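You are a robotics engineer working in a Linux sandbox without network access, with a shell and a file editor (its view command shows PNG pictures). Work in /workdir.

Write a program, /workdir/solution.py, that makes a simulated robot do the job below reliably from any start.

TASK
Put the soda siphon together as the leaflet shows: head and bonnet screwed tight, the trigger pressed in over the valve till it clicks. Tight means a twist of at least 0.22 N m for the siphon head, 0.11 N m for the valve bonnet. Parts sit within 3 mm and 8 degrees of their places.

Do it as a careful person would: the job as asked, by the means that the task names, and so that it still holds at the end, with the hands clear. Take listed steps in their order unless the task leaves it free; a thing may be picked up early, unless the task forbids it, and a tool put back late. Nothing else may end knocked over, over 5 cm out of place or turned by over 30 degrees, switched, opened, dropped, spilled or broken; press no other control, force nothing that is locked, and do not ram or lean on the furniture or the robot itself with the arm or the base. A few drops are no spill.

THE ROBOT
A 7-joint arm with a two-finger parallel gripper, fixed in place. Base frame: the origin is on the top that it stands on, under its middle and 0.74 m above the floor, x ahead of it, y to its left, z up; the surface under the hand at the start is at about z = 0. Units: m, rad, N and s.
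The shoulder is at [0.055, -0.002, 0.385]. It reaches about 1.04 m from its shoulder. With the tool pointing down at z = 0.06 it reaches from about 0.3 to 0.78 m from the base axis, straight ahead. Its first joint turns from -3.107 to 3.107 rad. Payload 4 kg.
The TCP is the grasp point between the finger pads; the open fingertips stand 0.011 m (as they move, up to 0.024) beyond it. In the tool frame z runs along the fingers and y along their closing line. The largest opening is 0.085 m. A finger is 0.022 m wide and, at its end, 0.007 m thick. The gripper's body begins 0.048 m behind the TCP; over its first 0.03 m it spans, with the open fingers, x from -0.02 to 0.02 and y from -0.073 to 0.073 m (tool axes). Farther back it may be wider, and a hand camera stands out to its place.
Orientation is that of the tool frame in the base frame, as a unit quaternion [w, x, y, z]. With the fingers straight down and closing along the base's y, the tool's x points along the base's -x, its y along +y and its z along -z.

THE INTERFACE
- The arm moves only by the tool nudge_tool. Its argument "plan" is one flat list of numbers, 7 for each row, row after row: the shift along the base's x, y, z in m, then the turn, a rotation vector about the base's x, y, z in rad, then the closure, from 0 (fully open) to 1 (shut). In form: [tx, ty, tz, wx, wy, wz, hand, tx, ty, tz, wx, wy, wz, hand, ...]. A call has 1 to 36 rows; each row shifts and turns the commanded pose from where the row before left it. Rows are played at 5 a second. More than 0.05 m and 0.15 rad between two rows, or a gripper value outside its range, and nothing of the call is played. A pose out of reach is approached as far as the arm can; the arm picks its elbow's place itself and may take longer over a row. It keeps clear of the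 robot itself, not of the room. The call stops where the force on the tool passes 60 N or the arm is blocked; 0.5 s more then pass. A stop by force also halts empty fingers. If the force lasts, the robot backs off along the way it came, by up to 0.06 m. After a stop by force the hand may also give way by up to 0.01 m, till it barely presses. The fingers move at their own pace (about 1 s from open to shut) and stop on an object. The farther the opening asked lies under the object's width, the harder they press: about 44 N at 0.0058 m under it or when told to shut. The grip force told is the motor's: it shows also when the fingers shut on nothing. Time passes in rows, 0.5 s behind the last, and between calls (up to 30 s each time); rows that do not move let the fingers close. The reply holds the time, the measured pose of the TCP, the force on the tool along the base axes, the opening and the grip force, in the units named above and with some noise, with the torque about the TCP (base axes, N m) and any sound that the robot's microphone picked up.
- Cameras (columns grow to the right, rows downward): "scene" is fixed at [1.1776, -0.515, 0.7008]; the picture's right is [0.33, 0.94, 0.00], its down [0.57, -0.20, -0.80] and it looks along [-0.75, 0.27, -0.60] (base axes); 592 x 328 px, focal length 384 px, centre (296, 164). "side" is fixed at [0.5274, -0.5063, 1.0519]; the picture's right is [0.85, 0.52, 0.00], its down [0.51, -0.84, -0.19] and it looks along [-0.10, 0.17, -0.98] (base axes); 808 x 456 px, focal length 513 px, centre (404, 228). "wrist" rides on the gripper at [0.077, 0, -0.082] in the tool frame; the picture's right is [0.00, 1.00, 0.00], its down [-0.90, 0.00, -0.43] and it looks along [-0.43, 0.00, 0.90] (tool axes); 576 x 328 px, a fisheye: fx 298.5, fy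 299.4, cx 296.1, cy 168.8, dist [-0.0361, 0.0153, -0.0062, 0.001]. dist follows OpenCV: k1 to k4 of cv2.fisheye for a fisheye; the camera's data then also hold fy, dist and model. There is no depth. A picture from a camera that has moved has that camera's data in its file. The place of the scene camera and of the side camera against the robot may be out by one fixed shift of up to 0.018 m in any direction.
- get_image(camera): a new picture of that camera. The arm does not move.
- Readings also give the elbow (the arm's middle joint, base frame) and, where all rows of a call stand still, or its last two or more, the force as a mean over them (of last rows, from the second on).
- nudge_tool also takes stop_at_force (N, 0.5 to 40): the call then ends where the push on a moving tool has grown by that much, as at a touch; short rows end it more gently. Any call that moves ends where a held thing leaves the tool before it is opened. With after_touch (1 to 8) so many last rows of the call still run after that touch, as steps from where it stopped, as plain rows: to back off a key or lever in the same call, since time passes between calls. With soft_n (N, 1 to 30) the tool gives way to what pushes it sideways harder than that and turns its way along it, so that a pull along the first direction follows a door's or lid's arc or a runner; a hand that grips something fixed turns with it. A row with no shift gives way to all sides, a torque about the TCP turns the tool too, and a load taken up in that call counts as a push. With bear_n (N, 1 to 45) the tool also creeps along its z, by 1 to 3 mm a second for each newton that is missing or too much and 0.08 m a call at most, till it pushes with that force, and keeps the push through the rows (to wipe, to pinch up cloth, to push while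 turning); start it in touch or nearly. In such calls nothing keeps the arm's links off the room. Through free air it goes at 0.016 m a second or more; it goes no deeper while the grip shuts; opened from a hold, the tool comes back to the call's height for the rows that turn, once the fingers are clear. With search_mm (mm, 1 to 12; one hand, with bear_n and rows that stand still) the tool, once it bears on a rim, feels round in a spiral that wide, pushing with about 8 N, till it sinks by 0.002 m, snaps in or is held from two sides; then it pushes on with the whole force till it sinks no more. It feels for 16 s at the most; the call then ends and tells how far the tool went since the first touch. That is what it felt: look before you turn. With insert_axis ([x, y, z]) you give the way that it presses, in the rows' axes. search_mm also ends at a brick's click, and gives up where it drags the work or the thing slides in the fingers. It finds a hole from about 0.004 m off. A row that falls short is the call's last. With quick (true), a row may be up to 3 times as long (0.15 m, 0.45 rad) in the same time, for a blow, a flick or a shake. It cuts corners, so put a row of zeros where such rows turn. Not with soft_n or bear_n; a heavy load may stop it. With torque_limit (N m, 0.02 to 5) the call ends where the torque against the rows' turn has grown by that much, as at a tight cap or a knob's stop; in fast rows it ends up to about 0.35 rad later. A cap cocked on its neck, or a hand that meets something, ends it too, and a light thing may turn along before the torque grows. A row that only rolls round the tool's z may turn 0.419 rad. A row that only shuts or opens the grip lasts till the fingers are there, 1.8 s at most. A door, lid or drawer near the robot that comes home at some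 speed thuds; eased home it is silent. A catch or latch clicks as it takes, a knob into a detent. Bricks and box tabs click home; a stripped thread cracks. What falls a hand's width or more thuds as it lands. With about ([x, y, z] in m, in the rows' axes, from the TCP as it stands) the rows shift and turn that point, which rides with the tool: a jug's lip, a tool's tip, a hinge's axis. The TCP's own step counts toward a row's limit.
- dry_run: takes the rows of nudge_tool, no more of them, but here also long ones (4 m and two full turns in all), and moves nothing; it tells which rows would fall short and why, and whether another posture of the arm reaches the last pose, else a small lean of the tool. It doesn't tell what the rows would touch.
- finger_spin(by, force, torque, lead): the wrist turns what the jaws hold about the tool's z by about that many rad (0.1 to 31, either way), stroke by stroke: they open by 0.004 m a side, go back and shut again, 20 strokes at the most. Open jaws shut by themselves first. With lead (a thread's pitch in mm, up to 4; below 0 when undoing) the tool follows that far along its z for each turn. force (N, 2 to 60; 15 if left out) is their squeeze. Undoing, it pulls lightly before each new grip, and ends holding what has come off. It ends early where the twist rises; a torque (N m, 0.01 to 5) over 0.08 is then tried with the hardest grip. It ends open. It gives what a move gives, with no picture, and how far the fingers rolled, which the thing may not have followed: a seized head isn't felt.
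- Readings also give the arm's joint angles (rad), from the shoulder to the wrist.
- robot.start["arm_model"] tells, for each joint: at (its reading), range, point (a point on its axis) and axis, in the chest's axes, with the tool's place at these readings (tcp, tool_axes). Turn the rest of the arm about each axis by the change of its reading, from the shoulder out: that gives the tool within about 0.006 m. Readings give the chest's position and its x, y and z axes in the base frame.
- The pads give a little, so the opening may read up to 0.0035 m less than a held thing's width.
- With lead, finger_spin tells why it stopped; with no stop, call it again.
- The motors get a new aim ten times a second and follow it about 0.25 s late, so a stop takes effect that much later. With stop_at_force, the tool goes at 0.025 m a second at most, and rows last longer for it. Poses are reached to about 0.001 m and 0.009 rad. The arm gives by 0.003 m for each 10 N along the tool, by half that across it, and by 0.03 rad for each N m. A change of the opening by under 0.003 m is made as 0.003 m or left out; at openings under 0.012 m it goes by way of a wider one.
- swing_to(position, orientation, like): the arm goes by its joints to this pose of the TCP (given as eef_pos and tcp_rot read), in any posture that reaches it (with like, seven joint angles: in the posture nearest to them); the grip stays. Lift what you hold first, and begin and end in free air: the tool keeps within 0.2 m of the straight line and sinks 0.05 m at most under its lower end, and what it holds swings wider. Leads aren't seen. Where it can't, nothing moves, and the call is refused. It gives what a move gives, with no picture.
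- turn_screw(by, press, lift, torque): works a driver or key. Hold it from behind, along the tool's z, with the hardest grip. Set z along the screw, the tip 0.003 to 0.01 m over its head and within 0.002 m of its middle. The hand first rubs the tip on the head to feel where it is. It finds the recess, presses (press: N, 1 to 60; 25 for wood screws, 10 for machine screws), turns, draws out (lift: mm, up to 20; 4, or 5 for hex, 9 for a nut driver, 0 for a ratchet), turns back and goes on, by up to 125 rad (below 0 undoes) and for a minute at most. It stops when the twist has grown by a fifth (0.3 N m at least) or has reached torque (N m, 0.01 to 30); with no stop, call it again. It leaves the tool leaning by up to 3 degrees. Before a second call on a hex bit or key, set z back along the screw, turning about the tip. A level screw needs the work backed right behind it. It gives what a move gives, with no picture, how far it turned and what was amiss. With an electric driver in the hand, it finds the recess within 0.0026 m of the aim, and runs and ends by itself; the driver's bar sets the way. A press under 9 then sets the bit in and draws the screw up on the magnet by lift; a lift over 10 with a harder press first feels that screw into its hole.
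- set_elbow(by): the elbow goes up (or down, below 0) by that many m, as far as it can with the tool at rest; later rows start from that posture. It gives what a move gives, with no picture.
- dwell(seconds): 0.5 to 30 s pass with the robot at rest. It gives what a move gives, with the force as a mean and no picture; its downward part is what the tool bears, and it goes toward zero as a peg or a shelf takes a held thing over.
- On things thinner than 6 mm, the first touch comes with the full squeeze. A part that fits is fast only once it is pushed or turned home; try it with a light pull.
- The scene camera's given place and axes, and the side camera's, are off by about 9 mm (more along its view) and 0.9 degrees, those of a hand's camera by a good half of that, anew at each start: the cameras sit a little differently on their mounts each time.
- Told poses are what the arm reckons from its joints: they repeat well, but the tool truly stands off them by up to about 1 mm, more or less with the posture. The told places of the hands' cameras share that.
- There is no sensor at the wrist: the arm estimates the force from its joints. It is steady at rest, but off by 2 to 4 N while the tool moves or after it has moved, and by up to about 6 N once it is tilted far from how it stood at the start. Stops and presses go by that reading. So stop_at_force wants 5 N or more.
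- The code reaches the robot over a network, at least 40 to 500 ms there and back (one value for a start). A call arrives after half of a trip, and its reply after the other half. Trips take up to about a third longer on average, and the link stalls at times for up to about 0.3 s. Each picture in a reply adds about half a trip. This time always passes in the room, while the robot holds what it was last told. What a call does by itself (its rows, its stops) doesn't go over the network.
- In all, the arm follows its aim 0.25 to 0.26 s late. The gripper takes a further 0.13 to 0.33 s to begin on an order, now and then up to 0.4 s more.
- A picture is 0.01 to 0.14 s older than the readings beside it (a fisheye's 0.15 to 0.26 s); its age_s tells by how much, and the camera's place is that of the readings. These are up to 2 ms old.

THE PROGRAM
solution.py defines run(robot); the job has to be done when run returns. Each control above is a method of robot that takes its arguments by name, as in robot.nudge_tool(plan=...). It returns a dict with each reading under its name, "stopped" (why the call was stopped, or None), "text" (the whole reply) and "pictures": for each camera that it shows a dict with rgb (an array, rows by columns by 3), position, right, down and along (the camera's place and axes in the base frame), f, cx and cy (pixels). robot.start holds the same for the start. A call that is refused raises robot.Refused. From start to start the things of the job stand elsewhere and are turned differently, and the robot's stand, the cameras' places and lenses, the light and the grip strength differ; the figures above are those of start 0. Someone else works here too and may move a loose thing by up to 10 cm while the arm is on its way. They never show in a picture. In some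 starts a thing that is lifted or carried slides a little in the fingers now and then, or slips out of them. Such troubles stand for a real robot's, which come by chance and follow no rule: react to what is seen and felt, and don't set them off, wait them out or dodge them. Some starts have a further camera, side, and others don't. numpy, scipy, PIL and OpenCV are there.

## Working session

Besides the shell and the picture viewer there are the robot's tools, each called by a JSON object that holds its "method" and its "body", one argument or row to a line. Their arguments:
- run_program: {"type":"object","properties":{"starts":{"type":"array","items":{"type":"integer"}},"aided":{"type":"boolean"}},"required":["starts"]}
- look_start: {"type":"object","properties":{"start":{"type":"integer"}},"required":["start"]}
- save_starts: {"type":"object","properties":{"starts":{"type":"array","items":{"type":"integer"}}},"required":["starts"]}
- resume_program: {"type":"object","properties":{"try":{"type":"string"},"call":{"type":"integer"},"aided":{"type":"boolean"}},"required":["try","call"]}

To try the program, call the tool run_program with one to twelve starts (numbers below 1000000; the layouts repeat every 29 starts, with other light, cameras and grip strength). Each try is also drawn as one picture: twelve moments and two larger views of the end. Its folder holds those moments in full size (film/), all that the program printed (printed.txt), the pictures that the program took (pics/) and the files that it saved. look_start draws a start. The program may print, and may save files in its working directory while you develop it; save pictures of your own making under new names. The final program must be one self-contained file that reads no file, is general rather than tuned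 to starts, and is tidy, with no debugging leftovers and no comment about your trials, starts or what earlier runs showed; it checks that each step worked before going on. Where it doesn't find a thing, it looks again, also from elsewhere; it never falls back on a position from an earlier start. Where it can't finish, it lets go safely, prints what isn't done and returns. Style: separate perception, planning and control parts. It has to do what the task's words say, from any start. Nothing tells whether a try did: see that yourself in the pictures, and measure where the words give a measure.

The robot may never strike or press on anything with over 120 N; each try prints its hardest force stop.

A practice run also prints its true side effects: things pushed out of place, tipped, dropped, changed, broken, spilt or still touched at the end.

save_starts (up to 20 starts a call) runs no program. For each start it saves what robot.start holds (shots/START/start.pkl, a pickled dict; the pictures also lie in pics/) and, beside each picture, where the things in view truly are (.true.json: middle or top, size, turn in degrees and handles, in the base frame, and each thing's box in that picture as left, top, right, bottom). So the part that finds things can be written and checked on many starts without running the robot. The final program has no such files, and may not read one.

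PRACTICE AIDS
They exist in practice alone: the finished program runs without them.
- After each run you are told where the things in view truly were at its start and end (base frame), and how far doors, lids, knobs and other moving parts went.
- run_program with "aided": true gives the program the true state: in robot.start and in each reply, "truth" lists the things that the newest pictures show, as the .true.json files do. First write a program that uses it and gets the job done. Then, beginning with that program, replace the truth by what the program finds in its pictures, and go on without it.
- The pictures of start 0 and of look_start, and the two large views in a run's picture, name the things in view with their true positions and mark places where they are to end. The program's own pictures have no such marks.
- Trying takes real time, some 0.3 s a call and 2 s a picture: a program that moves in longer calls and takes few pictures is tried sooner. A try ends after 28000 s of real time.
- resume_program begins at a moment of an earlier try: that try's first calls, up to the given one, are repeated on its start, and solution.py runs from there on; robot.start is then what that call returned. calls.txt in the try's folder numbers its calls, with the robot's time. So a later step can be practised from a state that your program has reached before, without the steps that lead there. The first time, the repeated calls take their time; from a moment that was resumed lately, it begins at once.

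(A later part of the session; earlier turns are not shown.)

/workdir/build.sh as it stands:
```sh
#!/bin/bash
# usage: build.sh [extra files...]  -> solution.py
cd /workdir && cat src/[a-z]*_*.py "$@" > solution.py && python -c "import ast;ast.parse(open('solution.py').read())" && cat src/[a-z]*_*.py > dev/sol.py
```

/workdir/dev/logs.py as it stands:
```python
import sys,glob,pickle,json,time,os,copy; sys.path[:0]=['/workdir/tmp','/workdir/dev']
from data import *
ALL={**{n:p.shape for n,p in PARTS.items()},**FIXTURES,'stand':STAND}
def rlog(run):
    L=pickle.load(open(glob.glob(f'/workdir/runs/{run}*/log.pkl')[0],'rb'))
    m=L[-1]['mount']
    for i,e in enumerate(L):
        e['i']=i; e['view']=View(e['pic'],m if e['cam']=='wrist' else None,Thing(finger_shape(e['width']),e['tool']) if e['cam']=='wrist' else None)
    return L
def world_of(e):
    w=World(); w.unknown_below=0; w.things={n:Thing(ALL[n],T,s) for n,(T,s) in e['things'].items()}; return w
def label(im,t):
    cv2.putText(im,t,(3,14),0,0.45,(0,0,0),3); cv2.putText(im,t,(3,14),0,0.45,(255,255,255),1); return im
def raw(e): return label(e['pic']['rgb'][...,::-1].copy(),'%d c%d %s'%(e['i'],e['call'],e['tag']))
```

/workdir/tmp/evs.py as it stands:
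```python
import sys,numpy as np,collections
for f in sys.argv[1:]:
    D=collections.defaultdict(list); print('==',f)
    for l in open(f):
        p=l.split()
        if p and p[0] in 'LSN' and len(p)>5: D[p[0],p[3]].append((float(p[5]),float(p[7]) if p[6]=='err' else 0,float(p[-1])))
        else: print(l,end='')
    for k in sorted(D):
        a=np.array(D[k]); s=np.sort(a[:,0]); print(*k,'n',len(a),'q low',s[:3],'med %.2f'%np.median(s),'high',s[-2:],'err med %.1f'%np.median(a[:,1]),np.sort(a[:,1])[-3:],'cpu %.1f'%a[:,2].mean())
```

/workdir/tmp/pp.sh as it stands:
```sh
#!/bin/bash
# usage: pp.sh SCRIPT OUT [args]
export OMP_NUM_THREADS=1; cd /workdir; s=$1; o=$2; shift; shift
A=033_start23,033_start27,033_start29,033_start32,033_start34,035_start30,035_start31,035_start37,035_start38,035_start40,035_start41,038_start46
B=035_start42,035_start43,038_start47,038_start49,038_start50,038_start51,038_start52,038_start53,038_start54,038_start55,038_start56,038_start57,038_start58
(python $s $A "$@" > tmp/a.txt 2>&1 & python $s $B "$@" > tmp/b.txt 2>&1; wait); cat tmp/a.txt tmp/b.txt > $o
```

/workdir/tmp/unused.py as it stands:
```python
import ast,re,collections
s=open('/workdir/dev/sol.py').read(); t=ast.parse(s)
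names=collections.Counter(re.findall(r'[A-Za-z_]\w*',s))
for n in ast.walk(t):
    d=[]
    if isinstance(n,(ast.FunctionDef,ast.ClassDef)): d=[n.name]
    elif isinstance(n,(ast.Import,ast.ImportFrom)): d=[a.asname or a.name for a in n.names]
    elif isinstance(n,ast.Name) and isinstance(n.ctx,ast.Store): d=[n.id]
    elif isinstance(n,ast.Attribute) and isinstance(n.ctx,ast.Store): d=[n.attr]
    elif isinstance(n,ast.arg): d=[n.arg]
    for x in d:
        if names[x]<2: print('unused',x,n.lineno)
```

```bash
cd /workdir && ./build.sh && python tmp/evs.py tmp/ev_new.txt && cp tmp/ev_new.txt tmp/ev_old.txt && time tmp/pp.sh tmp/ev1.py tmp/ev_new.txt; python tmp/evs.py tmp/ev_new.txt
```

```text
== tmp/ev_new.txt
L head n 29 q low [1.3  1.31 1.33] med 1.43 high [1.58 1.63] err med 0.7 [1.4 1.6 1.7] cpu 1.1
N head n 50 q low [-0.49 -0.47 -0.42] med -0.28 high [-0.16 -0.12] err med 0.0 [0. 0. 0.] cpu 5.1
S head n 24 q low [1.09 1.19 1.24] med 1.45 high [1.6  1.64] err med 0.8 [1.3 1.4 1.5] cpu 2.2
== tmp/ev_new.txt
L bonnet n 25 q low [1.   1.02 1.29] med 1.47 high [1.64 1.65] err med 0.5 [0.9 1.  1.5] cpu 0.5
L head n 29 q low [1.3  1.31 1.33] med 1.43 high [1.58 1.63] err med 0.7 [1.4 1.6 1.7] cpu 1.3
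L seal n 24 q low [1.42 1.48 1.48] med 1.54 high [1.57 1.57] err med 0.9 [1.2 1.4 1.8] cpu 1.0
L spring n 24 q low [0.96 1.17 1.49] med 1.62 high [1.7  1.73] err med 0.6 [1.3 1.4 2. ] cpu 0.4
L stem n 27 q low [1.15 1.24 1.24] med 1.45 high [1.56 1.61] err med 0.7 [0.9 1.1 1.1] cpu 0.7
L trigger n 32 q low [1.16 1.27 1.32] med 1.48 high [1.6  1.61] err med 0.7 [1.6 1.6 1.8] cpu 0.9
L tube n 25 q low [1.01 1.2  1.34] med 1.48 high [1.55 1.57] err med 0.5 [1.1 1.4 1.8] cpu 1.3
N bonnet n 22 q low [-0.36 -0.33 -0.33] med -0.26 high [-0.17 -0.14] err med 0.0 [0. 0. 0.] cpu 0.9
N head n 50 q low [-0.49 -0.47 -0.42] med -0.28 high [-0.16 -0.12] err med 0.0 [0. 0. 0.] cpu 6.3
N seal n 25 q low [-0.69 -0.35 -0.29] med -0.21 high [-0.12 -0.11] err med 0.0 [0. 0. 0.] cpu 0.6
N trigger n 23 q low [-0.97 -0.8  -0.8 ] med -0.69 high [-0.46 -0.45] err med 0.0 [0. 0. 0.] cpu 1.6
N tube n 1 q low [0.28] med 0.28 high [0.28] err med 0.0 [0.] cpu 0.9
S bonnet n 20 q low [0.97 1.1  1.37] med 1.53 high [1.62 1.63] err med 0.6 [0.9 1.  1.6] cpu 0.3
S head n 24 q low [1.09 1.19 1.24] med 1.45 high [1.6  1.64] err med 0.8 [1.3 1.4 1.5] cpu 2.8
S seal n 45 q low [1.17 1.21 1.24] med 1.45 high [1.57 1.57] err med 0.8 [1.4 1.5 1.5] cpu 0.2
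S trigger n 20 q low [1.23 1.24 1.24] med 1.33 high [1.45 1.47] err med 0.8 [1.4 1.5 2.1] cpu 0.4
S tube n 24 q low [1.07 1.09 1.13] med 1.30 high [1.4  1.42] err med 0.8 [1.9 2.  2. ] cpu 0.2
real	6m11.932s
user	10m55.060s
sys	0m3.202s
```

```bash
cd /workdir && awk '$1=="L" && $6<1.25' tmp/ev_new.txt; cp -r src bak/src_050; awk 'length>120' src/*.py; python tmp/unused.py; cat tmp/ln.py
```

```text
L 035_start30 c303 trigger q 1.16 err 0.5 tilt 71/69 cpu 1.3
L 035_start40 c182 stem q 1.24 err 0.7 tilt 0/0 cpu 1.0
L 035_start41 c34 tube q 1.01 err 0.5 tilt 0/0 cpu 2.0
L 035_start43 c239 bonnet q 1.00 err 0.5 tilt 0/0 cpu 0.7
L 038_start49 c256 spring q 0.96 err 0.9 tilt 90/90 cpu 1.5
L 038_start51 c212 stem q 1.15 err 1.1 tilt 94/95 cpu 0.5
L 038_start51 c278 bonnet q 1.02 err 1.5 tilt 0/0 cpu 0.7
L 038_start52 c293 spring q 1.17 err 1.1 tilt 90/90 cpu 0.4
L 038_start53 c214 stem q 1.24 err 0.1 tilt 94/95 cpu 0.5
L 038_start54 c34 tube q 1.20 err 1.8 tilt 0/0 cpu 1.6
unused run 2616
import sys; sys.path[:0]=['dev','tmp']
from logs import *
from ev1 import full_world
D=pickle.load(open('tmp/ln.pkl','rb'))
def views(d,k=2): return [View(e['pic'],d['mount'],Thing(finger_shape(e['width']),e['tool'])) for e in d['E'][:k]]
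if __name__=='__main__':
  for i,d in list(enumerate(D))[int(sys.argv[1])::2]:
    n,t=d['n'],d['t']; w=full_world(d['E'][0],None); w.things.pop(n,None); t0=time.process_time()
    th,q=Finder(w).part(PARTS[n],views(d),np.array(t['centre']))
    print('%02d'%i,d['run'],'c%d'%d['E'][1]['call'],n,'q %.2f'%q,*(['err %.1f tilt %.0f/%d'%(distance(th.middle,t['centre'])*1e3,np.degrees(tilt_of(th.pose)),t['tilt'])] if th else []),'cpu %.1f'%(time.process_time()-t0),flush=True)
```

```bash
cd /workdir && ./build.sh && wc -l solution.py && grep -n "open(\|truth\|pickle\|import " solution.py && head -30 solution.py
```

```text
2623 solution.py
6:import itertools
7:from collections import Counter
8:from contextlib import contextmanager, suppress
9:from dataclasses import dataclass, field, replace
10:from functools import cache, cached_property, lru_cache, partial
11:from math import acos, atan2, cos, hypot, pi, radians, sin, sqrt
13:import cv2
14:import numpy as np
15:from scipy.spatial.transform import Rotation
"""Puts the soda siphon together: tube, seal, head, stem, spring, bonnet, trigger.

The file has five parts: geometry, the models of the things, perception, planning and control.
Poses are 4 x 4 matrices in the base frame; lengths are in m, but models are drawn in mm.
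"""
import itertools
from collections import Counter
from contextlib import contextmanager, suppress
from dataclasses import dataclass, field, replace
from functools import cache, cached_property, lru_cache, partial
from math import acos, atan2, cos, hypot, pi, radians, sin, sqrt

import cv2
import numpy as np
from scipy.spatial.transform import Rotation

MM = 0.001
X, Y, Z = np.eye(3)


# ----------------------------------------------------------------------------------------------
# Geometry
# ----------------------------------------------------------------------------------------------

def unit(v):
    v = np.asarray(v, float)
    return v / (np.linalg.norm(v, axis=-1, keepdims=True) + 1e-12)


def wrap(angle, period=2 * pi):
```

{"method": "run_program", "body": {
  "starts": [126,127,128,129,130,131,132,133,134,135,136,137],
  "aided": false
}}

```text
start 126: the program ran to its end; ended at 913 s after 326 calls; force stops 0; side effects: none; picture: runs/050_start126/film.png
truly, at the start (base frame, m): dip tube middle [0.163, -0.261, 0.078], turned 33.0 degrees; neck seal middle [0.213, -0.228, 0.027], turned 33.0 degrees; valve stem middle [0.219, -0.291, 0.023], turned -114.0 degrees; valve spring middle [0.745, -0.36, 0.012], turned 0.0 degrees; siphon head middle [0.321, -0.407, 0.016], turned -32.0 degrees; valve bonnet middle [0.504, -0.165, 0.011], turned -54.0 degrees; siphon trigger middle [0.703, -0.32, 0.007], turned 160.0 degrees; parts board middle [0.213, -0.228, 0.036], turned 33.0 degrees; siphon bottle middle [0.4, -0.24, 0.078], turned 0.0 degrees
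truly, at the end (base frame, m): dip tube middle [0.4, -0.24, 0.106], turned 42.0 degrees; neck seal middle [0.4, -0.241, 0.16], turned 42.0 degrees; valve stem middle [0.4, -0.24, 0.2], turned 42.0 degrees; valve spring middle [0.4, -0.24, 0.196], turned -164.0 degrees; siphon head middle [0.391, -0.233, 0.172], turned 141.0 degrees; valve bonnet middle [0.4, -0.24, 0.203], turned 150.0 degrees; siphon trigger middle [0.427, -0.262, 0.206], turned 142.0 degrees; siphon bottle middle [0.4, -0.24, 0.078], turned 1.0 degrees; leaflet middle [0.457, 0.032, 0.133], turned 8.0 degrees; parts board middle [0.213, -0.228, 0.036], turned 33.0 degrees; parts board middle [0.64, -0.2, 0.017], turned 0.0 degrees
The siphon is put together.

start 127: the program ran to its end; ended at 1075 s after 381 calls; force stops 0; side effects: none; picture: runs/050_start127/film.png
truly, at the start (base frame, m): dip tube middle [0.117, -0.308, 0.078], turned 34.0 degrees; neck seal middle [0.167, -0.275, 0.027], turned 34.0 degrees; valve stem middle [0.216, -0.295, 0.035], turned -116.0 degrees; valve spring middle [0.789, -0.24, 0.012], turned 99.0 degrees; siphon head middle [0.393, -0.299, 0.016], turned -24.0 degrees; valve bonnet middle [0.53, -0.301, 0.011], turned 114.0 degrees; siphon trigger middle [0.581, -0.21, 0.007], turned -111.0 degrees; parts board middle [0.167, -0.275, 0.036], turned 34.0 degrees; siphon bottle middle [0.4, -0.14, 0.078], turned 0.0 degrees
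truly, at the end (base frame, m): dip tube middle [0.4, -0.141, 0.106], turned 73.0 degrees; neck seal middle [0.4, -0.141, 0.16], turned 147.0 degrees; valve stem middle [0.399, -0.141, 0.2], turned -87.0 degrees; valve spring middle [0.4, -0.141, 0.196], turned -6.0 degrees; siphon head middle [0.389, -0.138, 0.172], turned 167.0 degrees; valve bonnet middle [0.4, -0.14, 0.203], turned 75.0 degrees; siphon trigger middle [0.434, -0.148, 0.206], turned 167.0 degrees; siphon bottle middle [0.4, -0.14, 0.078], turned -1.0 degrees; leaflet middle [0.383, 0.139, 0.133], turned 8.0 degrees; parts board middle [0.64, -0.1, 0.017], turned 0.0 degrees
The spring: it slipped out of the fingers.
The siphon is put together.

start 128: the program ran to its end; ended at 944 s after 344 calls; force stops 0; side effects: none; picture: runs/050_start128/film.png
truly, at the start (base frame, m): dip tube middle [0.822, 0.181, 0.078], turned -168.0 degrees; neck seal middle [0.763, 0.169, 0.027], turned -168.0 degrees; valve stem middle [0.563, 0.097, 0.023], turned -30.0 degrees; valve spring middle [0.3, 0.276, 0.012], turned 145.0 degrees; siphon head middle [0.443, 0.33, 0.016], turned 45.0 degrees; valve bonnet middle [0.246, 0.375, 0.011], turned 28.0 degrees; siphon trigger middle [0.168, 0.345, 0.007], turned -13.0 degrees; parts board middle [0.31, 0.15, 0.017], turned 180.0 degrees; siphon bottle middle [0.55, 0.19, 0.078], turned 180.0 degrees
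truly, at the end (base frame, m): dip tube middle [0.55, 0.19, 0.106], turned 1.0 degrees; neck seal middle [0.55, 0.19, 0.16], turned 161.0 degrees; valve stem middle [0.551, 0.19, 0.2], turned 22.0 degrees; valve spring middle [0.55, 0.19, 0.196], turned 162.0 degrees; siphon head middle [0.557, 0.199, 0.172], turned 52.0 degrees; valve bonnet middle [0.55, 0.19, 0.203], turned 77.0 degrees; siphon trigger middle [0.529, 0.162, 0.206], turned 51.0 degrees; siphon bottle middle [0.55, 0.19, 0.078], turned 179.0 degrees; leaflet middle [0.637, -0.115, 0.133], turned 168.0 degrees; parts board middle [0.31, 0.15, 0.017], turned 180.0 degrees; parts board middle [0.763, 0.169, 0.036], turned -168.0 degrees
The siphon is put together.

start 129: the program ran to its end; ended at 1055 s after 389 calls; force stops 0; side effects: none; picture: runs/050_start129/film.png
truly, at the start (base frame, m): dip tube middle [0.24, -0.409, 0.078], turned 35.0 degrees; neck seal middle [0.289, -0.375, 0.027], turned 35.0 degrees; valve stem middle [0.253, -0.347, 0.035], turned 37.0 degrees; valve spring middle [0.586, -0.218, 0.012], turned -54.0 degrees; siphon head middle [0.546, -0.329, 0.016], turned -106.0 degrees; valve bonnet middle [0.653, -0.339, 0.011], turned 135.0 degrees; siphon trigger middle [0.676, -0.433, 0.007], turned -92.0 degrees; leaflet middle [0.482, 0.053, 0.133], turned 14.0 degrees; siphon bottle middle [0.45, -0.24, 0.078], turned 0.0 degrees; parts board middle [0.69, -0.2, 0.017], turned 0.0 degrees
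truly, at the end (base frame, m): dip tube middle [0.45, -0.24, 0.106], turned 39.0 degrees; neck seal middle [0.451, -0.24, 0.16], turned 35.0 degrees; valve stem middle [0.45, -0.241, 0.2], turned -99.0 degrees; valve spring middle [0.45, -0.24, 0.196], turned -153.0 degrees; siphon head middle [0.44, -0.236, 0.172], turned 157.0 degrees; valve bonnet middle [0.45, -0.24, 0.203], turned -60.0 degrees; siphon trigger middle [0.482, -0.254, 0.206], turned 158.0 degrees; siphon bottle middle [0.45, -0.24, 0.078], turned 1.0 degrees; leaflet middle [0.482, 0.053, 0.133], turned 14.0 degrees; parts board middle [0.69, -0.2, 0.017], turned 0.0 degrees; parts board middle [0.289, -0.375, 0.036], turned 35.0 degrees
The siphon is put together.

start 130: the program ran to its end; ended at 934 s after 353 calls; force stops 0; side effects: none; picture: runs/050_start130/film.png
truly, at the start (base frame, m): dip tube middle [0.278, -0.252, 0.078], turned -12.0 degrees; neck seal middle [0.336, -0.265, 0.027], turned -12.0 degrees; valve stem middle [0.485, -0.272, 0.023], turned -114.0 degrees; valve spring middle [0.551, -0.316, 0.012], turned -150.0 degrees; siphon head middle [0.62, -0.298, 0.016], turned 84.0 degrees; valve bonnet middle [0.619, -0.168, 0.011], turned -14.0 degrees; siphon trigger middle [0.786, -0.106, 0.018], turned -173.0 degrees; siphon bottle middle [0.5, -0.14, 0.078], turned 0.0 degrees; leaflet middle [0.549, 0.172, 0.133], turned 12.0 degrees; parts board middle [0.786, -0.137, 0.017], turned -25.0 degrees; parts board middle [0.336, -0.265, 0.036], turned -12.0 degrees
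truly, at the end (base frame, m): dip tube middle [0.5, -0.14, 0.106], turned 18.0 degrees; neck seal middle [0.5, -0.14, 0.16], turned 15.0 degrees; valve stem middle [0.5, -0.139, 0.2], turned 54.0 degrees; siphon head middle [0.489, -0.138, 0.172], turned 170.0 degrees; valve bonnet middle [0.5, -0.14, 0.203], turned 171.0 degrees; siphon trigger middle [0.535, -0.146, 0.206], turned 170.0 degrees; siphon bottle middle [0.5, -0.14, 0.078], turned 0.0 degrees; leaflet middle [0.549, 0.172, 0.133], turned 12.0 degrees; parts board middle [0.336, -0.265, 0.036], turned -12.0 degrees
The bonnet: it no longer lies where it was seen.
The siphon is put together.

start 131: the program ran to its end; ended at 1272 s after 496 calls; force stops 0; side effects: none; picture: runs/050_start131/film.png
truly, at the start (base frame, m): dip tube middle [0.215, -0.308, 0.078], turned 6.0 degrees; neck seal middle [0.274, -0.302, 0.027], turned 6.0 degrees; valve stem middle [0.397, -0.312, 0.023], turned -46.0 degrees; valve spring middle [0.531, -0.404, 0.012], turned -44.0 degrees; siphon head middle [0.676, -0.313, 0.016], turned 160.0 degrees; valve bonnet middle [0.572, -0.349, 0.011], turned 166.0 degrees; siphon trigger middle [0.844, -0.32, 0.007], turned -166.0 degrees; parts board middle [0.274, -0.302, 0.036], turned 6.0 degrees; siphon bottle middle [0.5, -0.24, 0.078], turned 0.0 degrees
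truly, at the end (base frame, m): dip tube middle [0.5, -0.24, 0.106], turned 43.0 degrees; neck seal middle [0.5, -0.24, 0.16], turned 26.0 degrees; valve stem middle [0.5, -0.24, 0.2], turned 149.0 degrees; valve spring middle [0.5, -0.24, 0.196], turned -153.0 degrees; siphon head middle [0.494, -0.231, 0.172], turned 125.0 degrees; valve bonnet middle [0.5, -0.24, 0.203], turned 14.0 degrees; siphon trigger middle [0.52, -0.269, 0.206], turned 125.0 degrees; siphon bottle middle [0.5, -0.24, 0.078], turned -1.0 degrees; leaflet middle [0.489, 0.035, 0.133], turned -19.0 degrees; parts board middle [0.74, -0.2, 0.017], turned 0.0 degrees; parts board middle [0.274, -0.302, 0.036], turned 6.0 degrees
The spring: it doesn't go in.
The spring: it doesn't go in.
The spring: it doesn't go in.
The siphon is put together.

start 132: the program ran to its end; ended at 939 s after 384 calls; force stops 0; side effects: none; picture: runs/050_start132/film.png
truly, at the start (base frame, m): dip tube middle [0.158, -0.219, 0.078], turned -38.0 degrees; neck seal middle [0.205, -0.256, 0.027], turned -38.0 degrees; valve stem middle [0.191, -0.593, 0.023], turned -63.0 degrees; valve spring middle [0.382, -0.605, 0.012], turned -162.0 degrees; siphon head middle [0.318, -0.653, 0.016], turned -67.0 degrees; valve bonnet middle [0.377, -0.546, 0.011], turned 152.0 degrees; siphon trigger middle [0.599, -0.546, 0.012], turned 2.0 degrees; siphon bottle middle [0.29, -0.417, 0.078], turned -45.0 degrees; parts board middle [0.205, -0.256, 0.036], turned -38.0 degrees; leaflet middle [0.404, -0.189, 0.133], turned -49.0 degrees
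truly, at the end (base frame, m): dip tube middle [0.29, -0.418, 0.106], turned -12.0 degrees; neck seal middle [0.29, -0.418, 0.16], turned 37.0 degrees; valve stem middle [0.29, -0.417, 0.2], turned 50.0 degrees; valve spring middle [0.29, -0.417, 0.196], turned -21.0 degrees; siphon head middle [0.283, -0.408, 0.172], turned 126.0 degrees; valve bonnet middle [0.29, -0.417, 0.203], turned -85.0 degrees; siphon trigger middle [0.311, -0.446, 0.206], turned 126.0 degrees; siphon bottle middle [0.29, -0.417, 0.078], turned -46.0 degrees; leaflet middle [0.404, -0.189, 0.133], turned -49.0 degrees; parts board middle [0.205, -0.256, 0.036], turned -38.0 degrees; parts board middle [0.521, -0.535, 0.017], turned -66.0 degrees
The bonnet: the fingers closed to 23.5 mm on it.
The siphon is put together.

start 133: the program ran to its end; ended at 1160 s after 480 calls; force stops 0; side effects: none; picture: runs/050_start133/film.png
truly, at the start (base frame, m): dip tube middle [0.231, -0.158, 0.078], turned -25.0 degrees; neck seal middle [0.286, -0.183, 0.027], turned -25.0 degrees; valve stem middle [0.432, -0.353, 0.023], turned -25.0 degrees; valve spring middle [0.821, -0.326, 0.012], turned -179.0 degrees; siphon head middle [0.725, -0.249, 0.016], turned -14.0 degrees; valve bonnet middle [0.765, -0.322, 0.011], turned -136.0 degrees; siphon trigger middle [0.631, -0.118, 0.007], turned -34.0 degrees; parts board middle [0.286, -0.183, 0.036], turned -25.0 degrees; siphon bottle middle [0.5, -0.19, 0.078], turned 0.0 degrees
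truly, at the end (base frame, m): dip tube middle [0.5, -0.19, 0.106], turned 1.0 degrees; neck seal middle [0.5, -0.19, 0.16], turned 45.0 degrees; valve stem middle [0.5, -0.19, 0.2], turned -140.0 degrees; valve spring middle [0.5, -0.19, 0.196], turned 109.0 degrees; siphon head middle [0.49, -0.185, 0.172], turned 150.0 degrees; valve bonnet middle [0.5, -0.19, 0.203], turned -44.0 degrees; siphon trigger middle [0.53, -0.207, 0.206], turned 151.0 degrees; siphon bottle middle [0.5, -0.19, 0.078], turned -1.0 degrees; leaflet middle [0.517, 0.085, 0.133], turned 1.0 degrees; parts board middle [0.286, -0.183, 0.036], turned -25.0 degrees
The head: it slipped out of the fingers.
The stem: it slipped out of the fingers.
The stem: the fingers closed to 39.2 mm on it.
The bonnet: it slipped out of the fingers.
The siphon is put together.

start 134: the program ran to its end; ended at 966 s after 364 calls; force stops 0; side effects: none; picture: runs/050_start134/film.png
truly, at the start (base frame, m): dip tube middle [0.092, -0.266, 0.078], turned -6.0 degrees; neck seal middle [0.151, -0.273, 0.027], turned -6.0 degrees; valve stem middle [0.322, -0.319, 0.023], turned -40.0 degrees; valve spring middle [0.543, -0.293, 0.012], turned 16.0 degrees; siphon head middle [0.486, -0.397, 0.016], turned 58.0 degrees; valve bonnet middle [0.67, -0.348, 0.011], turned -166.0 degrees; siphon trigger middle [0.784, -0.21, 0.007], turned -56.0 degrees; siphon bottle middle [0.4, -0.24, 0.078], turned 0.0 degrees; parts board middle [0.151, -0.273, 0.036], turned -6.0 degrees; leaflet middle [0.38, -0.017, 0.133], turned -7.0 degrees
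truly, at the end (base frame, m): dip tube middle [0.4, -0.24, 0.106], turned 51.0 degrees; valve stem middle [0.4, -0.241, 0.2], turned 111.0 degrees; valve spring middle [0.4, -0.24, 0.196], turned -131.0 degrees; siphon head middle [0.39, -0.235, 0.172], turned 152.0 degrees; valve bonnet middle [0.4, -0.24, 0.203], turned -19.0 degrees; siphon trigger middle [0.431, -0.257, 0.206], turned 152.0 degrees; siphon bottle middle [0.4, -0.24, 0.078], turned 0.0 degrees; leaflet middle [0.38, -0.017, 0.133], turned -7.0 degrees; parts board middle [0.664, -0.23, 0.017], turned -9.0 degrees
The siphon is put together.

start 135: the program ran to its end; ended at 942 s after 383 calls; force stops 0; side effects: none; picture: runs/050_start135/film.png
truly, at the start (base frame, m): dip tube middle [0.306, -0.019, 0.078], turned 31.0 degrees; neck seal middle [0.357, 0.012, 0.027], turned 31.0 degrees; valve stem middle [0.371, 0.177, 0.023], turned -100.0 degrees; valve spring middle [0.448, 0.116, 0.012], turned 140.0 degrees; siphon head middle [0.609, 0.193, 0.016], turned -165.0 degrees; valve bonnet middle [0.642, 0.303, 0.011], turned -164.0 degrees; siphon trigger middle [0.742, 0.435, 0.007], turned 143.0 degrees; siphon bottle middle [0.452, 0.255, 0.078], turned 45.0 degrees; leaflet middle [0.235, 0.321, 0.133], turned 58.0 degrees; parts board middle [0.357, 0.012, 0.036], turned 31.0 degrees
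truly, at the end (base frame, m): dip tube middle [0.453, 0.255, 0.106], turned 48.0 degrees; neck seal middle [0.453, 0.255, 0.16], turned 49.0 degrees; valve stem middle [0.452, 0.255, 0.2], turned 156.0 degrees; valve spring middle [0.452, 0.254, 0.196], turned 69.0 degrees; siphon head middle [0.443, 0.249, 0.172], turned -147.0 degrees; valve bonnet middle [0.453, 0.255, 0.203], turned 45.0 degrees; siphon trigger middle [0.482, 0.274, 0.206], turned -147.0 degrees; siphon bottle middle [0.453, 0.255, 0.078], turned 46.0 degrees; leaflet middle [0.235, 0.321, 0.133], turned 58.0 degrees; parts board middle [0.594, 0.453, 0.017], turned 45.0 degrees
The bonnet: the fingers closed to 24.4 mm on it.
The siphon is put together.

start 136: the program ran to its end; ended at 929 s after 338 calls; force stops 0; side effects: none; picture: runs/050_start136/film.png
truly, at the start (base frame, m): dip tube middle [0.222, -0.263, 0.078], turned -3.0 degrees; neck seal middle [0.282, -0.266, 0.027], turned -3.0 degrees; valve stem middle [0.182, -0.362, 0.023], turned -88.0 degrees; valve spring middle [0.633, -0.234, 0.012], turned -71.0 degrees; siphon head middle [0.527, -0.403, 0.016], turned -86.0 degrees; valve bonnet middle [0.73, -0.331, 0.011], turned 88.0 degrees; siphon trigger middle [0.377, -0.141, 0.007], turned 124.0 degrees; leaflet middle [0.441, 0.056, 0.133], turned -3.0 degrees; siphon bottle middle [0.45, -0.24, 0.078], turned 0.0 degrees; parts board middle [0.728, -0.207, 0.017], turned -18.0 degrees
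truly, at the end (base frame, m): dip tube middle [0.45, -0.241, 0.106], turned 20.0 degrees; neck seal middle [0.45, -0.241, 0.16], turned 48.0 degrees; valve stem middle [0.45, -0.241, 0.2], turned 60.0 degrees; valve spring middle [0.45, -0.241, 0.196], turned -159.0 degrees; siphon head middle [0.44, -0.235, 0.172], turned 151.0 degrees; valve bonnet middle [0.45, -0.24, 0.203], turned -74.0 degrees; siphon trigger middle [0.48, -0.257, 0.206], turned 149.0 degrees; siphon bottle middle [0.45, -0.24, 0.078], turned -1.0 degrees; parts board middle [0.282, -0.266, 0.036], turned -3.0 degrees; leaflet middle [0.441, 0.056, 0.133], turned -3.0 degrees
The siphon is put together.

start 137: the program ran to its end; ended at 929 s after 356 calls; force stops 0; side effects: none; picture: runs/050_start137/film.png
truly, at the start (base frame, m): dip tube middle [0.232, -0.235, 0.078], turned 0.0 degrees; neck seal middle [0.292, -0.235, 0.027], turned 0.0 degrees; valve stem middle [0.406, -0.362, 0.023], turned 113.0 degrees; valve spring middle [0.463, -0.297, 0.012], turned 98.0 degrees; siphon head middle [0.586, -0.154, 0.019], turned -13.0 degrees; valve bonnet middle [0.696, -0.361, 0.011], turned -157.0 degrees; siphon trigger middle [0.756, -0.014, 0.012], turned -10.0 degrees; siphon bottle middle [0.55, -0.24, 0.078], turned 0.0 degrees; leaflet middle [0.468, 0.049, 0.133], turned -12.0 degrees; parts board middle [0.292, -0.235, 0.036], turned 0.0 degrees
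truly, at the end (base frame, m): dip tube middle [0.55, -0.24, 0.106], turned 34.0 degrees; neck seal middle [0.55, -0.24, 0.16], turned 33.0 degrees; valve stem middle [0.55, -0.24, 0.2], turned -129.0 degrees; valve spring middle [0.55, -0.24, 0.196], turned -109.0 degrees; siphon head middle [0.546, -0.23, 0.172], turned 111.0 degrees; valve bonnet middle [0.55, -0.24, 0.203], turned -1.0 degrees; siphon trigger middle [0.563, -0.273, 0.206], turned 111.0 degrees; siphon bottle middle [0.55, -0.24, 0.078], turned -1.0 degrees; leaflet middle [0.468, 0.049, 0.133], turned -12.0 degrees
The siphon is put together.
```

```bash
cd /workdir && ls runs/050_start131 runs/050_start131/film; ls runs/050_start131/pics | wc -l; sed -n 1,5p runs/050_start131/calls.txt | cut -c1-300; grep -n -i "click\|torque\|spin\|crack\|thud" runs/050_start131/calls.txt | cut -c1-260 | head -40
```

```text
runs/050_start131:
calls.txt
film
film.png
pics
printed.txt
solution.py

runs/050_start131/film:
00_0s.png
01_38s.png
02_113s.png
03_141s.png
04_211s.png
05_294s.png
06_409s.png
07_567s.png
08_787s.png
09_928s.png
10_1112s.png
11_1272s.png
194
1 2.2 s nudge_tool
2 5.7 s swing_to
3 5.9 s get_image
4 11.4 s swing_to
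5 11.6 s get_image
444:444 1111.8 s finger_spin
445:445 1156.0 s finger_spin
446:446 1168.6 s finger_spin
```

View /workdir/runs/050_start131/film.png

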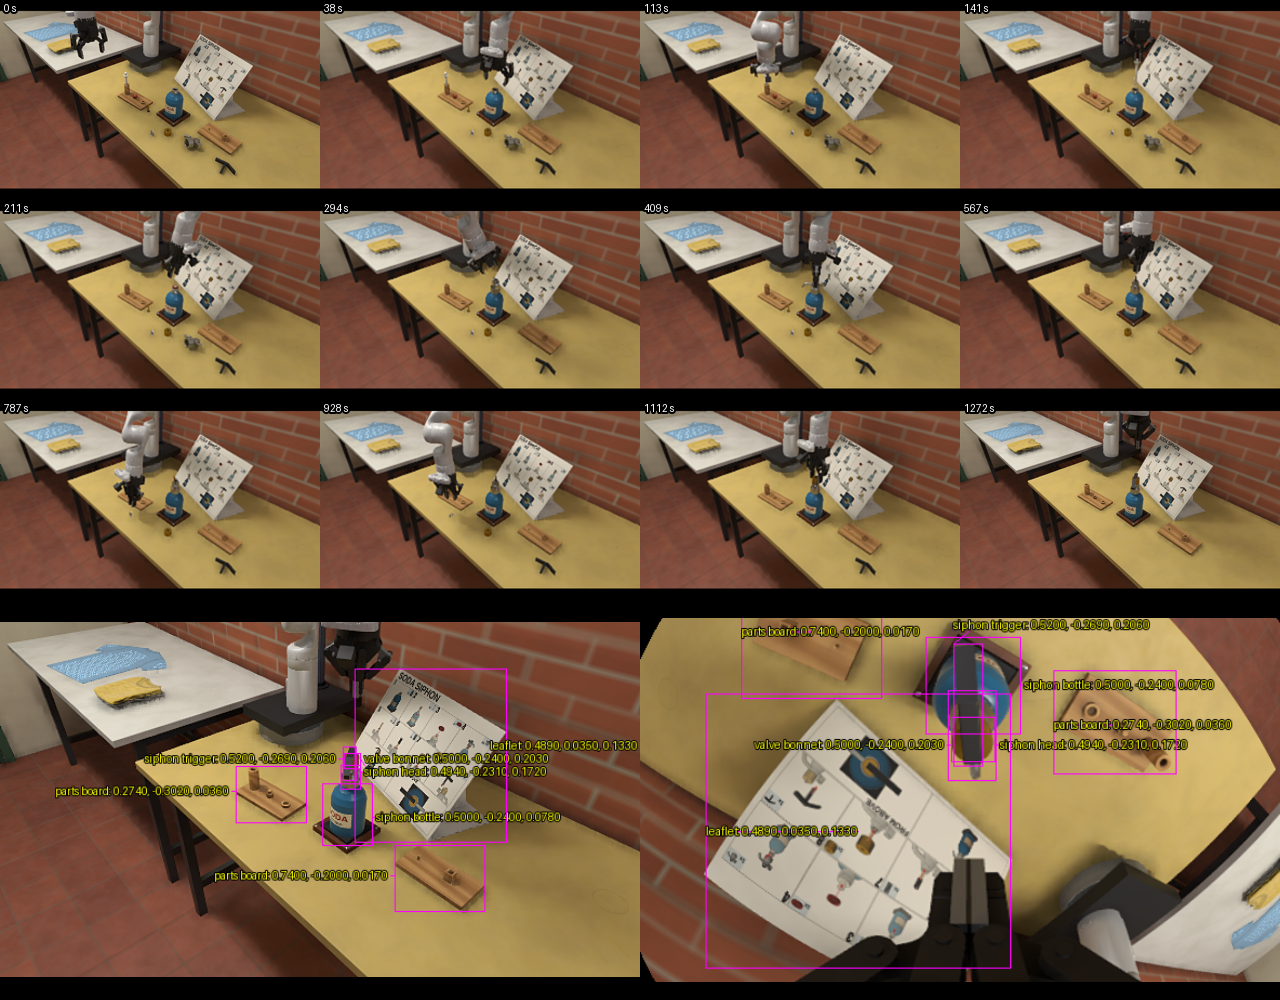

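```bash
cd /workdir && cat src/e1_arm.py; cat dev/trace.py
```

```text
# ----------------------------------------------------------------------------------------------
# Control
# ----------------------------------------------------------------------------------------------

class Setback(Exception):
    """A step went wrong in a way that another try may mend."""


class Dropped(Setback):
    """The held part left the fingers."""


class Lost(Setback):
    """A part wasn't found anywhere on the table."""


class Refusal(Setback):
    """The robot wouldn't make a move."""


class Arm:
    """The robot's moves, in absolute poses."""

    MOST_ROWS = 34
    STILL = np.zeros(6)

    def __init__(self, robot):
        self.robot, self.reading = robot, robot.start
        self.aim, self.opening = self.pose, self.width
        self.grip, self.last_drop = None, self.pose[:3, 3]
        self.clicked = False    # since the fingers last took hold of something

    @property
    def pose(self):
        w, x, y, z = self.reading["tcp_rot"]
        return pose(Rotation.from_quat([x, y, z, w]).as_matrix(), self.reading["eef_pos"])

    @property
    def joints(self):
        return np.array(self.reading["joint angles"])

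    @property
    def width(self):
        return min(self.reading["width"], FULL_OPENING)

    @property
    def stopped(self):
        return self.reading["stopped"] or ""

    @property
    def held(self):
        """The pose of the part in the hand."""
        return self.pose @ inverse(self.grip.tool)

    def grips(self, hold, tolerance):
        """Whether the fingers press on something about as wide as a hold."""
        return -tolerance < self.width - hold.width < 0.6 * tolerance and self.reading["grip_force"] > 1

    def _call(self, control, aim, **arguments):
        """Makes a move. Where the tool didn't get to its aim, the aim is where it is."""
        try:
            self.reading = control(**arguments)
        except self.robot.Refused as refusal:
            raise Refusal(f"the robot refused a move ({refusal})") from None
        self.clicked |= any(sound in str(self.reading.get("heard")) for sound in ("snap", "click"))
        self.aim = self.pose if separation(self.pose, aim) > 2 * MM or self.stopped else aim
        if self.grip and ("left the tool" in self.stopped or not self.grips(self.grip.hold, 5 * MM)):
            self.last_drop, self.grip = apply(self.held, self.grip.part.shape.middle), None
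            raise Dropped("it slipped out of the fingers")

    def play(self, steps, aim=None, **options):
        """Plays rows of shifts and turns at the present opening."""
        closure = float(np.clip(1 - self.opening / FULL_OPENING, 0, 1))
        plan = [float(number) for step in steps for number in (*step, closure)]
        self._call(self.robot.nudge_tool, self.aim if aim is None else aim, plan=plan, **options)

    def move(self, T, step=15 * MM, turn_step=0.1, **options):
        """Goes straight to a pose, by rows of about these lengths."""
        way = np.r_[T[:3, 3] - self.aim[:3, 3], rotvec_between(self.aim, T)]
        rows = max(np.linalg.norm(way[:3]) / step, np.linalg.norm(way[3:]) / turn_step)
        rows = int(np.clip(np.ceil(rows), 1, self.MOST_ROWS))
        self.play([way / rows] * rows + [self.STILL] * (not options), T, **options)

    def feel_to(self, T, step=2 * MM, force=6):
        """Goes toward a pose until it touches something. Tells how far short it ended."""
        way = unit(T[:3, 3] - self.aim[:3, 3])
        self.move(T, step, 0.03, stop_at_force=force)
        return (T[:3, 3] - self.pose[:3, 3]) @ way

    def rise(self, height):
        self.move(shift(0, 0, height) @ self.aim, step=10 * MM)

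    def roll(self, angle, step, **options):
        """Turns the downward tool on the spot, clockwise for an angle over 0. Tells how far it turned."""
        rows, wrist, yaw = int(np.ceil(abs(angle) / step)), self.joints[6], yaw_of(self.pose)
        for batch in np.array_split(range(rows), 1 + rows // self.MOST_ROWS):
            row = np.r_[0, 0, 0, self.aim[:3, 2] * angle / rows]
            self.play([row] * len(batch), turned(self.aim, row[3:] * len(batch)), **options)
            if self.stopped:
                break
        roughly = wrist - self.joints[6]
        return roughly + wrap(yaw - yaw_of(self.pose) - roughly)

    def bear_down(self, force, seconds, **options):
        self.play([self.STILL] * int(5 * seconds), bear_n=force, insert_axis=[0, 0, -1], **options)

    def press_to_click(self):
        """Bears down harder and harder until something has clicked."""
        for force in (12, 25, 38, 45):
            if not self.clicked:
                self.bear_down(force, 3)

    def spin(self, **arguments):
        self._call(self.robot.finger_spin, self.aim, **arguments)
        self.aim, self.opening = self.pose, self.width

    def swing(self, T, like):
        """Goes to a pose by the joints. Tells whether the robot found a way. Where it is stopped, it goes back."""
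        def go(goal, joints):
            x, y, z, w = Rotation.from_matrix(goal[:3, :3]).as_quat()
            self._call(self.robot.swing_to, goal, position=goal[:3, 3].tolist(), orientation=[w, x, y, z],
                       like=joints.tolist())

        start = self.pose, self.joints
        try:
            go(T, like)
        except Refusal:
            return False
        if self.stopped or separation(self.pose, T) > 4 * MM:
            go(*start)
            raise Setback("the arm met something on its way")
        return True

    def set_opening(self, opening):
        if abs(opening - self.opening) > 0.5 * MM:
            self.opening = opening
            self.play([self.STILL])

    def take(self, tool, hold, approach, skim=False):
        """Feels its way to a tool pose over the last stretch, and closes the fingers on a hold there.

        To skim, the fingertips first find the top under them, and close just above it.
        """
        self.clicked = False
        try:
            self.move(tool @ shift(0, 0, -approach))
            if self.feel_to(tool, step=4 * MM) > 2.5 * MM:
                raise Setback("the fingers met something on their way to it")
            if skim:
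                self.feel_to(shift(0, 0, -8 * MM) @ tool, step=0.8 * MM)
                self.move(shift(0, 0, 0.3 * MM + fingertip(hold.width) - fingertip(hold.opening)) @ self.pose)
            self.set_opening(hold.squeeze)
            if not self.grips(hold, 3.5 * MM):
                raise Setback(f"the fingers closed to {self.width / MM:.1f} mm on it")
        except Setback:
            self.withdraw(hold.opening)
            raise

    def withdraw(self, opening, way=-BACK_OFF * Z):
        """Lets go and leaves by a shift in the tool's frame."""
        self.grip = None
        self.set_opening(opening)
        self.move(self.aim @ shift(way), step=10 * MM)

    def withdraw_warily(self, opening, way):
        """The same, but where a finger snags, the hand goes back and opens wider."""
        self.grip, start = None, self.aim
        for wider in mm(0, 8):
            self.set_opening(opening + wider)
            if self.feel_to(start @ shift(way), step=5 * MM, force=7) < 10 * MM:
                return
            self.move(start, step=5 * MM)
        self.withdraw(FULL_OPENING, way)

    @contextmanager
    def withdrawing(self, opening):
        """However the work within ends, the hand then lets go and backs off."""
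        try:
            yield
        finally:
            self.withdraw(opening)

    def picture(self, camera):
        return self.robot.get_image(camera=camera)["pictures"][camera]


class Mover:
    """Takes the arm through free air along planned ways."""

    def __init__(self, arm, planner):
        self.arm, self.planner = arm, planner

    def rise_clear(self):
        """Takes the hand straight up, to above everything on the table."""
        self.arm.rise(max(0, 0.38 - self.arm.pose[2, 3]))

    def travel(self, T, posture=None):
        """Takes the tool to a pose. Where a swing is refused, it goes that stretch straight, or finds another way."""
        arm, planner = self.arm, self.planner
        if posture is None:
            found = planner.posture([T], arm.joints)
            if not found:
                raise Setback("a pose is out of reach")
            posture = found[1]
        goal, detour = planner.kinematics.solve(T, posture), False
        for _ in range(5):
            steps = planner.path(arm.joints, goal, arm.width, arm.grip, detour)
            if steps is None:
                break
            for step, q in [*steps[:-1], (T, steps[-1][1] if steps else goal)]:
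                if q is None or not arm.swing(step, q):
                    is_near = q is not None and separation(arm.pose, T) < 0.15
                    detour = not (is_near and self.go_straight(T)) and not self.go_straight(step)
                    if detour or q is not None:
                        break
            if separation(arm.pose, T) < 5 * MM:
                return
        raise Setback("no free way was found")

    def go_straight(self, T):
        """Takes the tool straight to a pose if that way is free. Tells whether it got there."""
        arm = self.arm
        if self.planner.is_line_free(arm.pose, T, arm.width, arm.grip):
            arm.move(T, step=20 * MM)
        return separation(arm.pose, T) < 5 * MM


# ---- development tracing (not part of the final program) ----
import pickle, time, traceback
_N={'dip tube':'tube','neck seal':'seal','siphon head':'head','valve stem':'stem','valve spring':'spring','valve bonnet':'bonnet','siphon trigger':'trigger','siphon bottle':'bottle','leaflet':'leaflet'}
_LOG=[]; _TRUTH={}; _J=[None]; _TAG=['']; _CALLS=[0]; _OUT=[]; _FULL=[]
np.set_printoptions(precision=1,suppress=True,linewidth=200)
def _p(*a): _OUT.append(' '.join(map(str,('[%d %ds]'%(_CALLS[0],_J[0].arm.reading['clock']),*a))))
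class _Robot:
    def __init__(s,r): s._r=r; s.start=r.start; s.Refused=r.Refused
    def __getattr__(s,n):
        f=getattr(s._r,n)
        def g(**k):
            try: r=f(**k)
            except s._r.Refused as e: _p('REFUSED',n,str(e)[:10],'moved',np.round(k.get('like',[]),2).tolist(),'from',_J[0].arm.joints.round(2).tolist()); raise
            _CALLS[0]+=1
            if n=='get_image':
                T={_N.get(t['name'],t['name']):t for t in r.get('truth') or []}
                _TRUTH.update({m:dict(t,at=len(_LOG)) for m,t in T.items()}); j=_J[0]
                _LOG.append(dict(pic=r['pictures'][k['camera']],cam=k['camera'],tool=j.arm.pose,q=j.arm.joints,width=j.arm.width,T=T,tag=_TAG[0],call=_CALLS[0],mount=j.lookout.mount,wall=j.world.wall,bench=j.lookout.bench,outline=j.world.table.outline,
                    things={m:(t.pose.copy(),t.slack) for m,t in j.world.things.items()},grip=j.arm.grip and (j.arm.grip.part.name,j.arm.grip.tool)))
            else:
                extra=[l[:110] for l in r['text'].split('\n') if l.startswith(('heard','stopped','fingers rolled','the tool went'))]
                opts={a:b for a,b in k.items() if a not in('plan','position','orientation','like','insert_axis')}
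                _FULL.append(dict(call=_CALLS[0],n=n,k=k,tag=_TAG[0],r={a:b for a,b in r.items() if a not in('pictures','truth')}))
                if extra or (opts and 'stop_at_force' not in opts):
                    _J[0].arm.reading=r; _p('   ',_TAG[0],n[:5],','.join('%s=%s'%(a[:6],b) for a,b in opts.items()),np.array(r['eef_pos'])*1000,'F',r['contact_force'],'tz',r['wrist_torque'][2],'w%.1f'%(r['width']*1000),[e.split(';')[0].replace('the force on the tool changed by as much as was asked','force').replace('the torque grew by the amount asked','torque') for e in extra])
            return r
        return g
def _err(name,T):
    t=_TRUTH.get(name)
    if not t: return ''
    sh=PARTS[name].shape if name in PARTS else FIXTURES[name]
    return 'err%s tilt %.0f/%d%s%s'%((apply(T,sh.middle)-t['centre'])*1000,np.degrees(tilt_of(T)),t['tilt'],' yaw %.0f/%d'%(np.degrees(yaw_of(T)),t['yaw']) if name in('head','trigger') else '','' if t['at']==len(_LOG)-1 else ' (old)')
def _wrap(cls,name,show=None):
    f=getattr(cls,name)
    def g(self,*a,**k):
        old=_TAG[0]; _TAG[0]=name+(':'+a[0].name if a and isinstance(a[0],Part) else ''); t0=time.process_time()
        try: r=f(self,*a,**k)
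        except Setback as e:
            if not getattr(e,'told',0): _p('SETBACK in',name,e); e.told=1
            raise
        finally: _TAG[0]=old
        if show:
            m=show(self,r,*a,**k)
            if m: _p(name,m,*(['cpu %.0f'%(time.process_time()-t0)] if time.process_time()-t0>5 else []))
        return r
    setattr(cls,name,g)
_Q=[]
def _quality(self,thing,f=Clues.quality):
    _Q.append(f(self,thing)); return _Q[-1]
Clues.quality=_quality
_wrap(Lookout,'survey',lambda s,r:'mount %s %s missing %s'%(s.mount[:3,3]*1000,_err('bottle',s.world.things['bottle'].pose),[n for n in [*PARTS,*BOARDS] if n not in s.world.things]))
_wrap(Lookout,'note',lambda s,r,p,v,*a,**k:'%s q%.2f n%d %s'%(p.name,r,len(v),_err(p.name,s.world.things[p.name].pose) if p.name in s.world.things else '-') if len(v)<8 or r<1 else '')
_wrap(Lookout,'locate',lambda s,r,p,l:'%s at %s'%(p.name,r.middle*1e3))
_wrap(Lookout,'confirm',lambda s,r,p:'q%.2f %s'%(_Q[-1],_err(p.name,r)))
def _held(s,r,v):
    a=s.arm; d=inverse(a.pose)@r.pose@a.grip.tool; c=(r.middle-apply(a.held,r.shape.middle))@a.pose[:3,:3]
    return '%s moved %s rot %s e%.2f %s'%(a.grip.part.name,c*1000,np.degrees(rotvec_between(np.eye(4),d)),edge_match(r,[v]),_err(a.grip.part.name,r.pose))
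_wrap(Lookout,'held',_held)
_wrap(Lookout,'drift',lambda s,r,n,*a:'%s %s'%(n,r*1000))
_wrap(Lookout,'inspect')
_wrap(Lookout,'refit_head',lambda s,r,v:_err('head',s.world.things['head'].pose))
def _sip(s,r,p,e,v,least):
    q=s.clues(p.name,p.shape,v,True).quality(r) if r else _Q[-1]
    return '%s q%.2f '%(p.name,q)+('off %s %s'%((r.pose-e)[:3,3]*1000,_err(p.name,r.pose)) if r else 'NONE')
_wrap(Finder,'on_siphon',_sip)
_wrap(Job,'state_of',lambda s,r,p:'%s %s'%(p.name,r))
_wrap(Handler,'transfer',lambda s,r,p,*a,**k:'%s '%p.name+('a%.0f back%.0f up%.0f tilt%.0f g%.1f c%.1f'%(np.degrees(r.grip.style[0]),r.grip.style[1]*1e3,r.grip.style[2]*1e3,np.degrees(pi-tilt_of(r.source@r.grip.tool)),r.grip.cost,r.cost) if r else 'NONE'))
_wrap(Handler,'stopover',lambda s,r,p,*a:'up %s'%r.target[2,:3] if r else 'NONE')
_wrap(Fitter,'pick',lambda s,r,t:'w%.1f f%.0f'%(s.arm.width*1000,s.arm.reading['grip_force']))
_wrap(Fitter,'let_go'); _wrap(Mover,'go_straight',lambda s,r,*a:'REFUSED -> %s'%r); _wrap(Planner,'path',lambda s,r,*a:'' if r is not None else 'NONE')
_wrap(Fitter,'insert',lambda s,r,t,*a:'z%.1f'%(s.world.things[t.grip.part.name].pose[2,3]*1000))
_wrap(Fastener,'aim_head',lambda s,r,a:'by %.0f'%np.degrees(a)); _wrap(Fastener,'screw_head',lambda s,r:'wanted %.0f'%np.degrees(wrap(s.head_start-s.HEAD_LEAD)))
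for _n in ('press_seal','screw_bonnet','press_trigger'): _wrap(Fastener,_n)
for _n in ('bring','put_aside'): _wrap(Job,_n)
_wrap(Fitter,'lay_down'); _wrap(Fitter,'drag')
_wrap(Handler,'dragging',lambda s,r,p,*a:'lean%.0f w%.0f g%.1f c%.1f by %s'%(np.degrees(r.grip.style[0]),r.grip.hold.width*1e3,r.grip.cost,r.cost,(r.target-r.source)[:2,3]*1e3) if r else 'NONE')
_init=Job.__init__
def _newinit(self,robot): _J[0]=self; _init(self,robot)
Job.__init__=_newinit
_run=run
def run(robot):
    try: _run(_Robot(robot))
    except Exception: print(traceback.format_exc()[-1200:])
    finally:
        pickle.dump(_LOG,open('log.pkl','wb')); pickle.dump((_FULL,{a:b for a,b in robot.start.items() if a!='pictures'}),open('calls.pkl','wb')); open('trace.txt','w').write('\n'.join(_OUT)+'\n')
```

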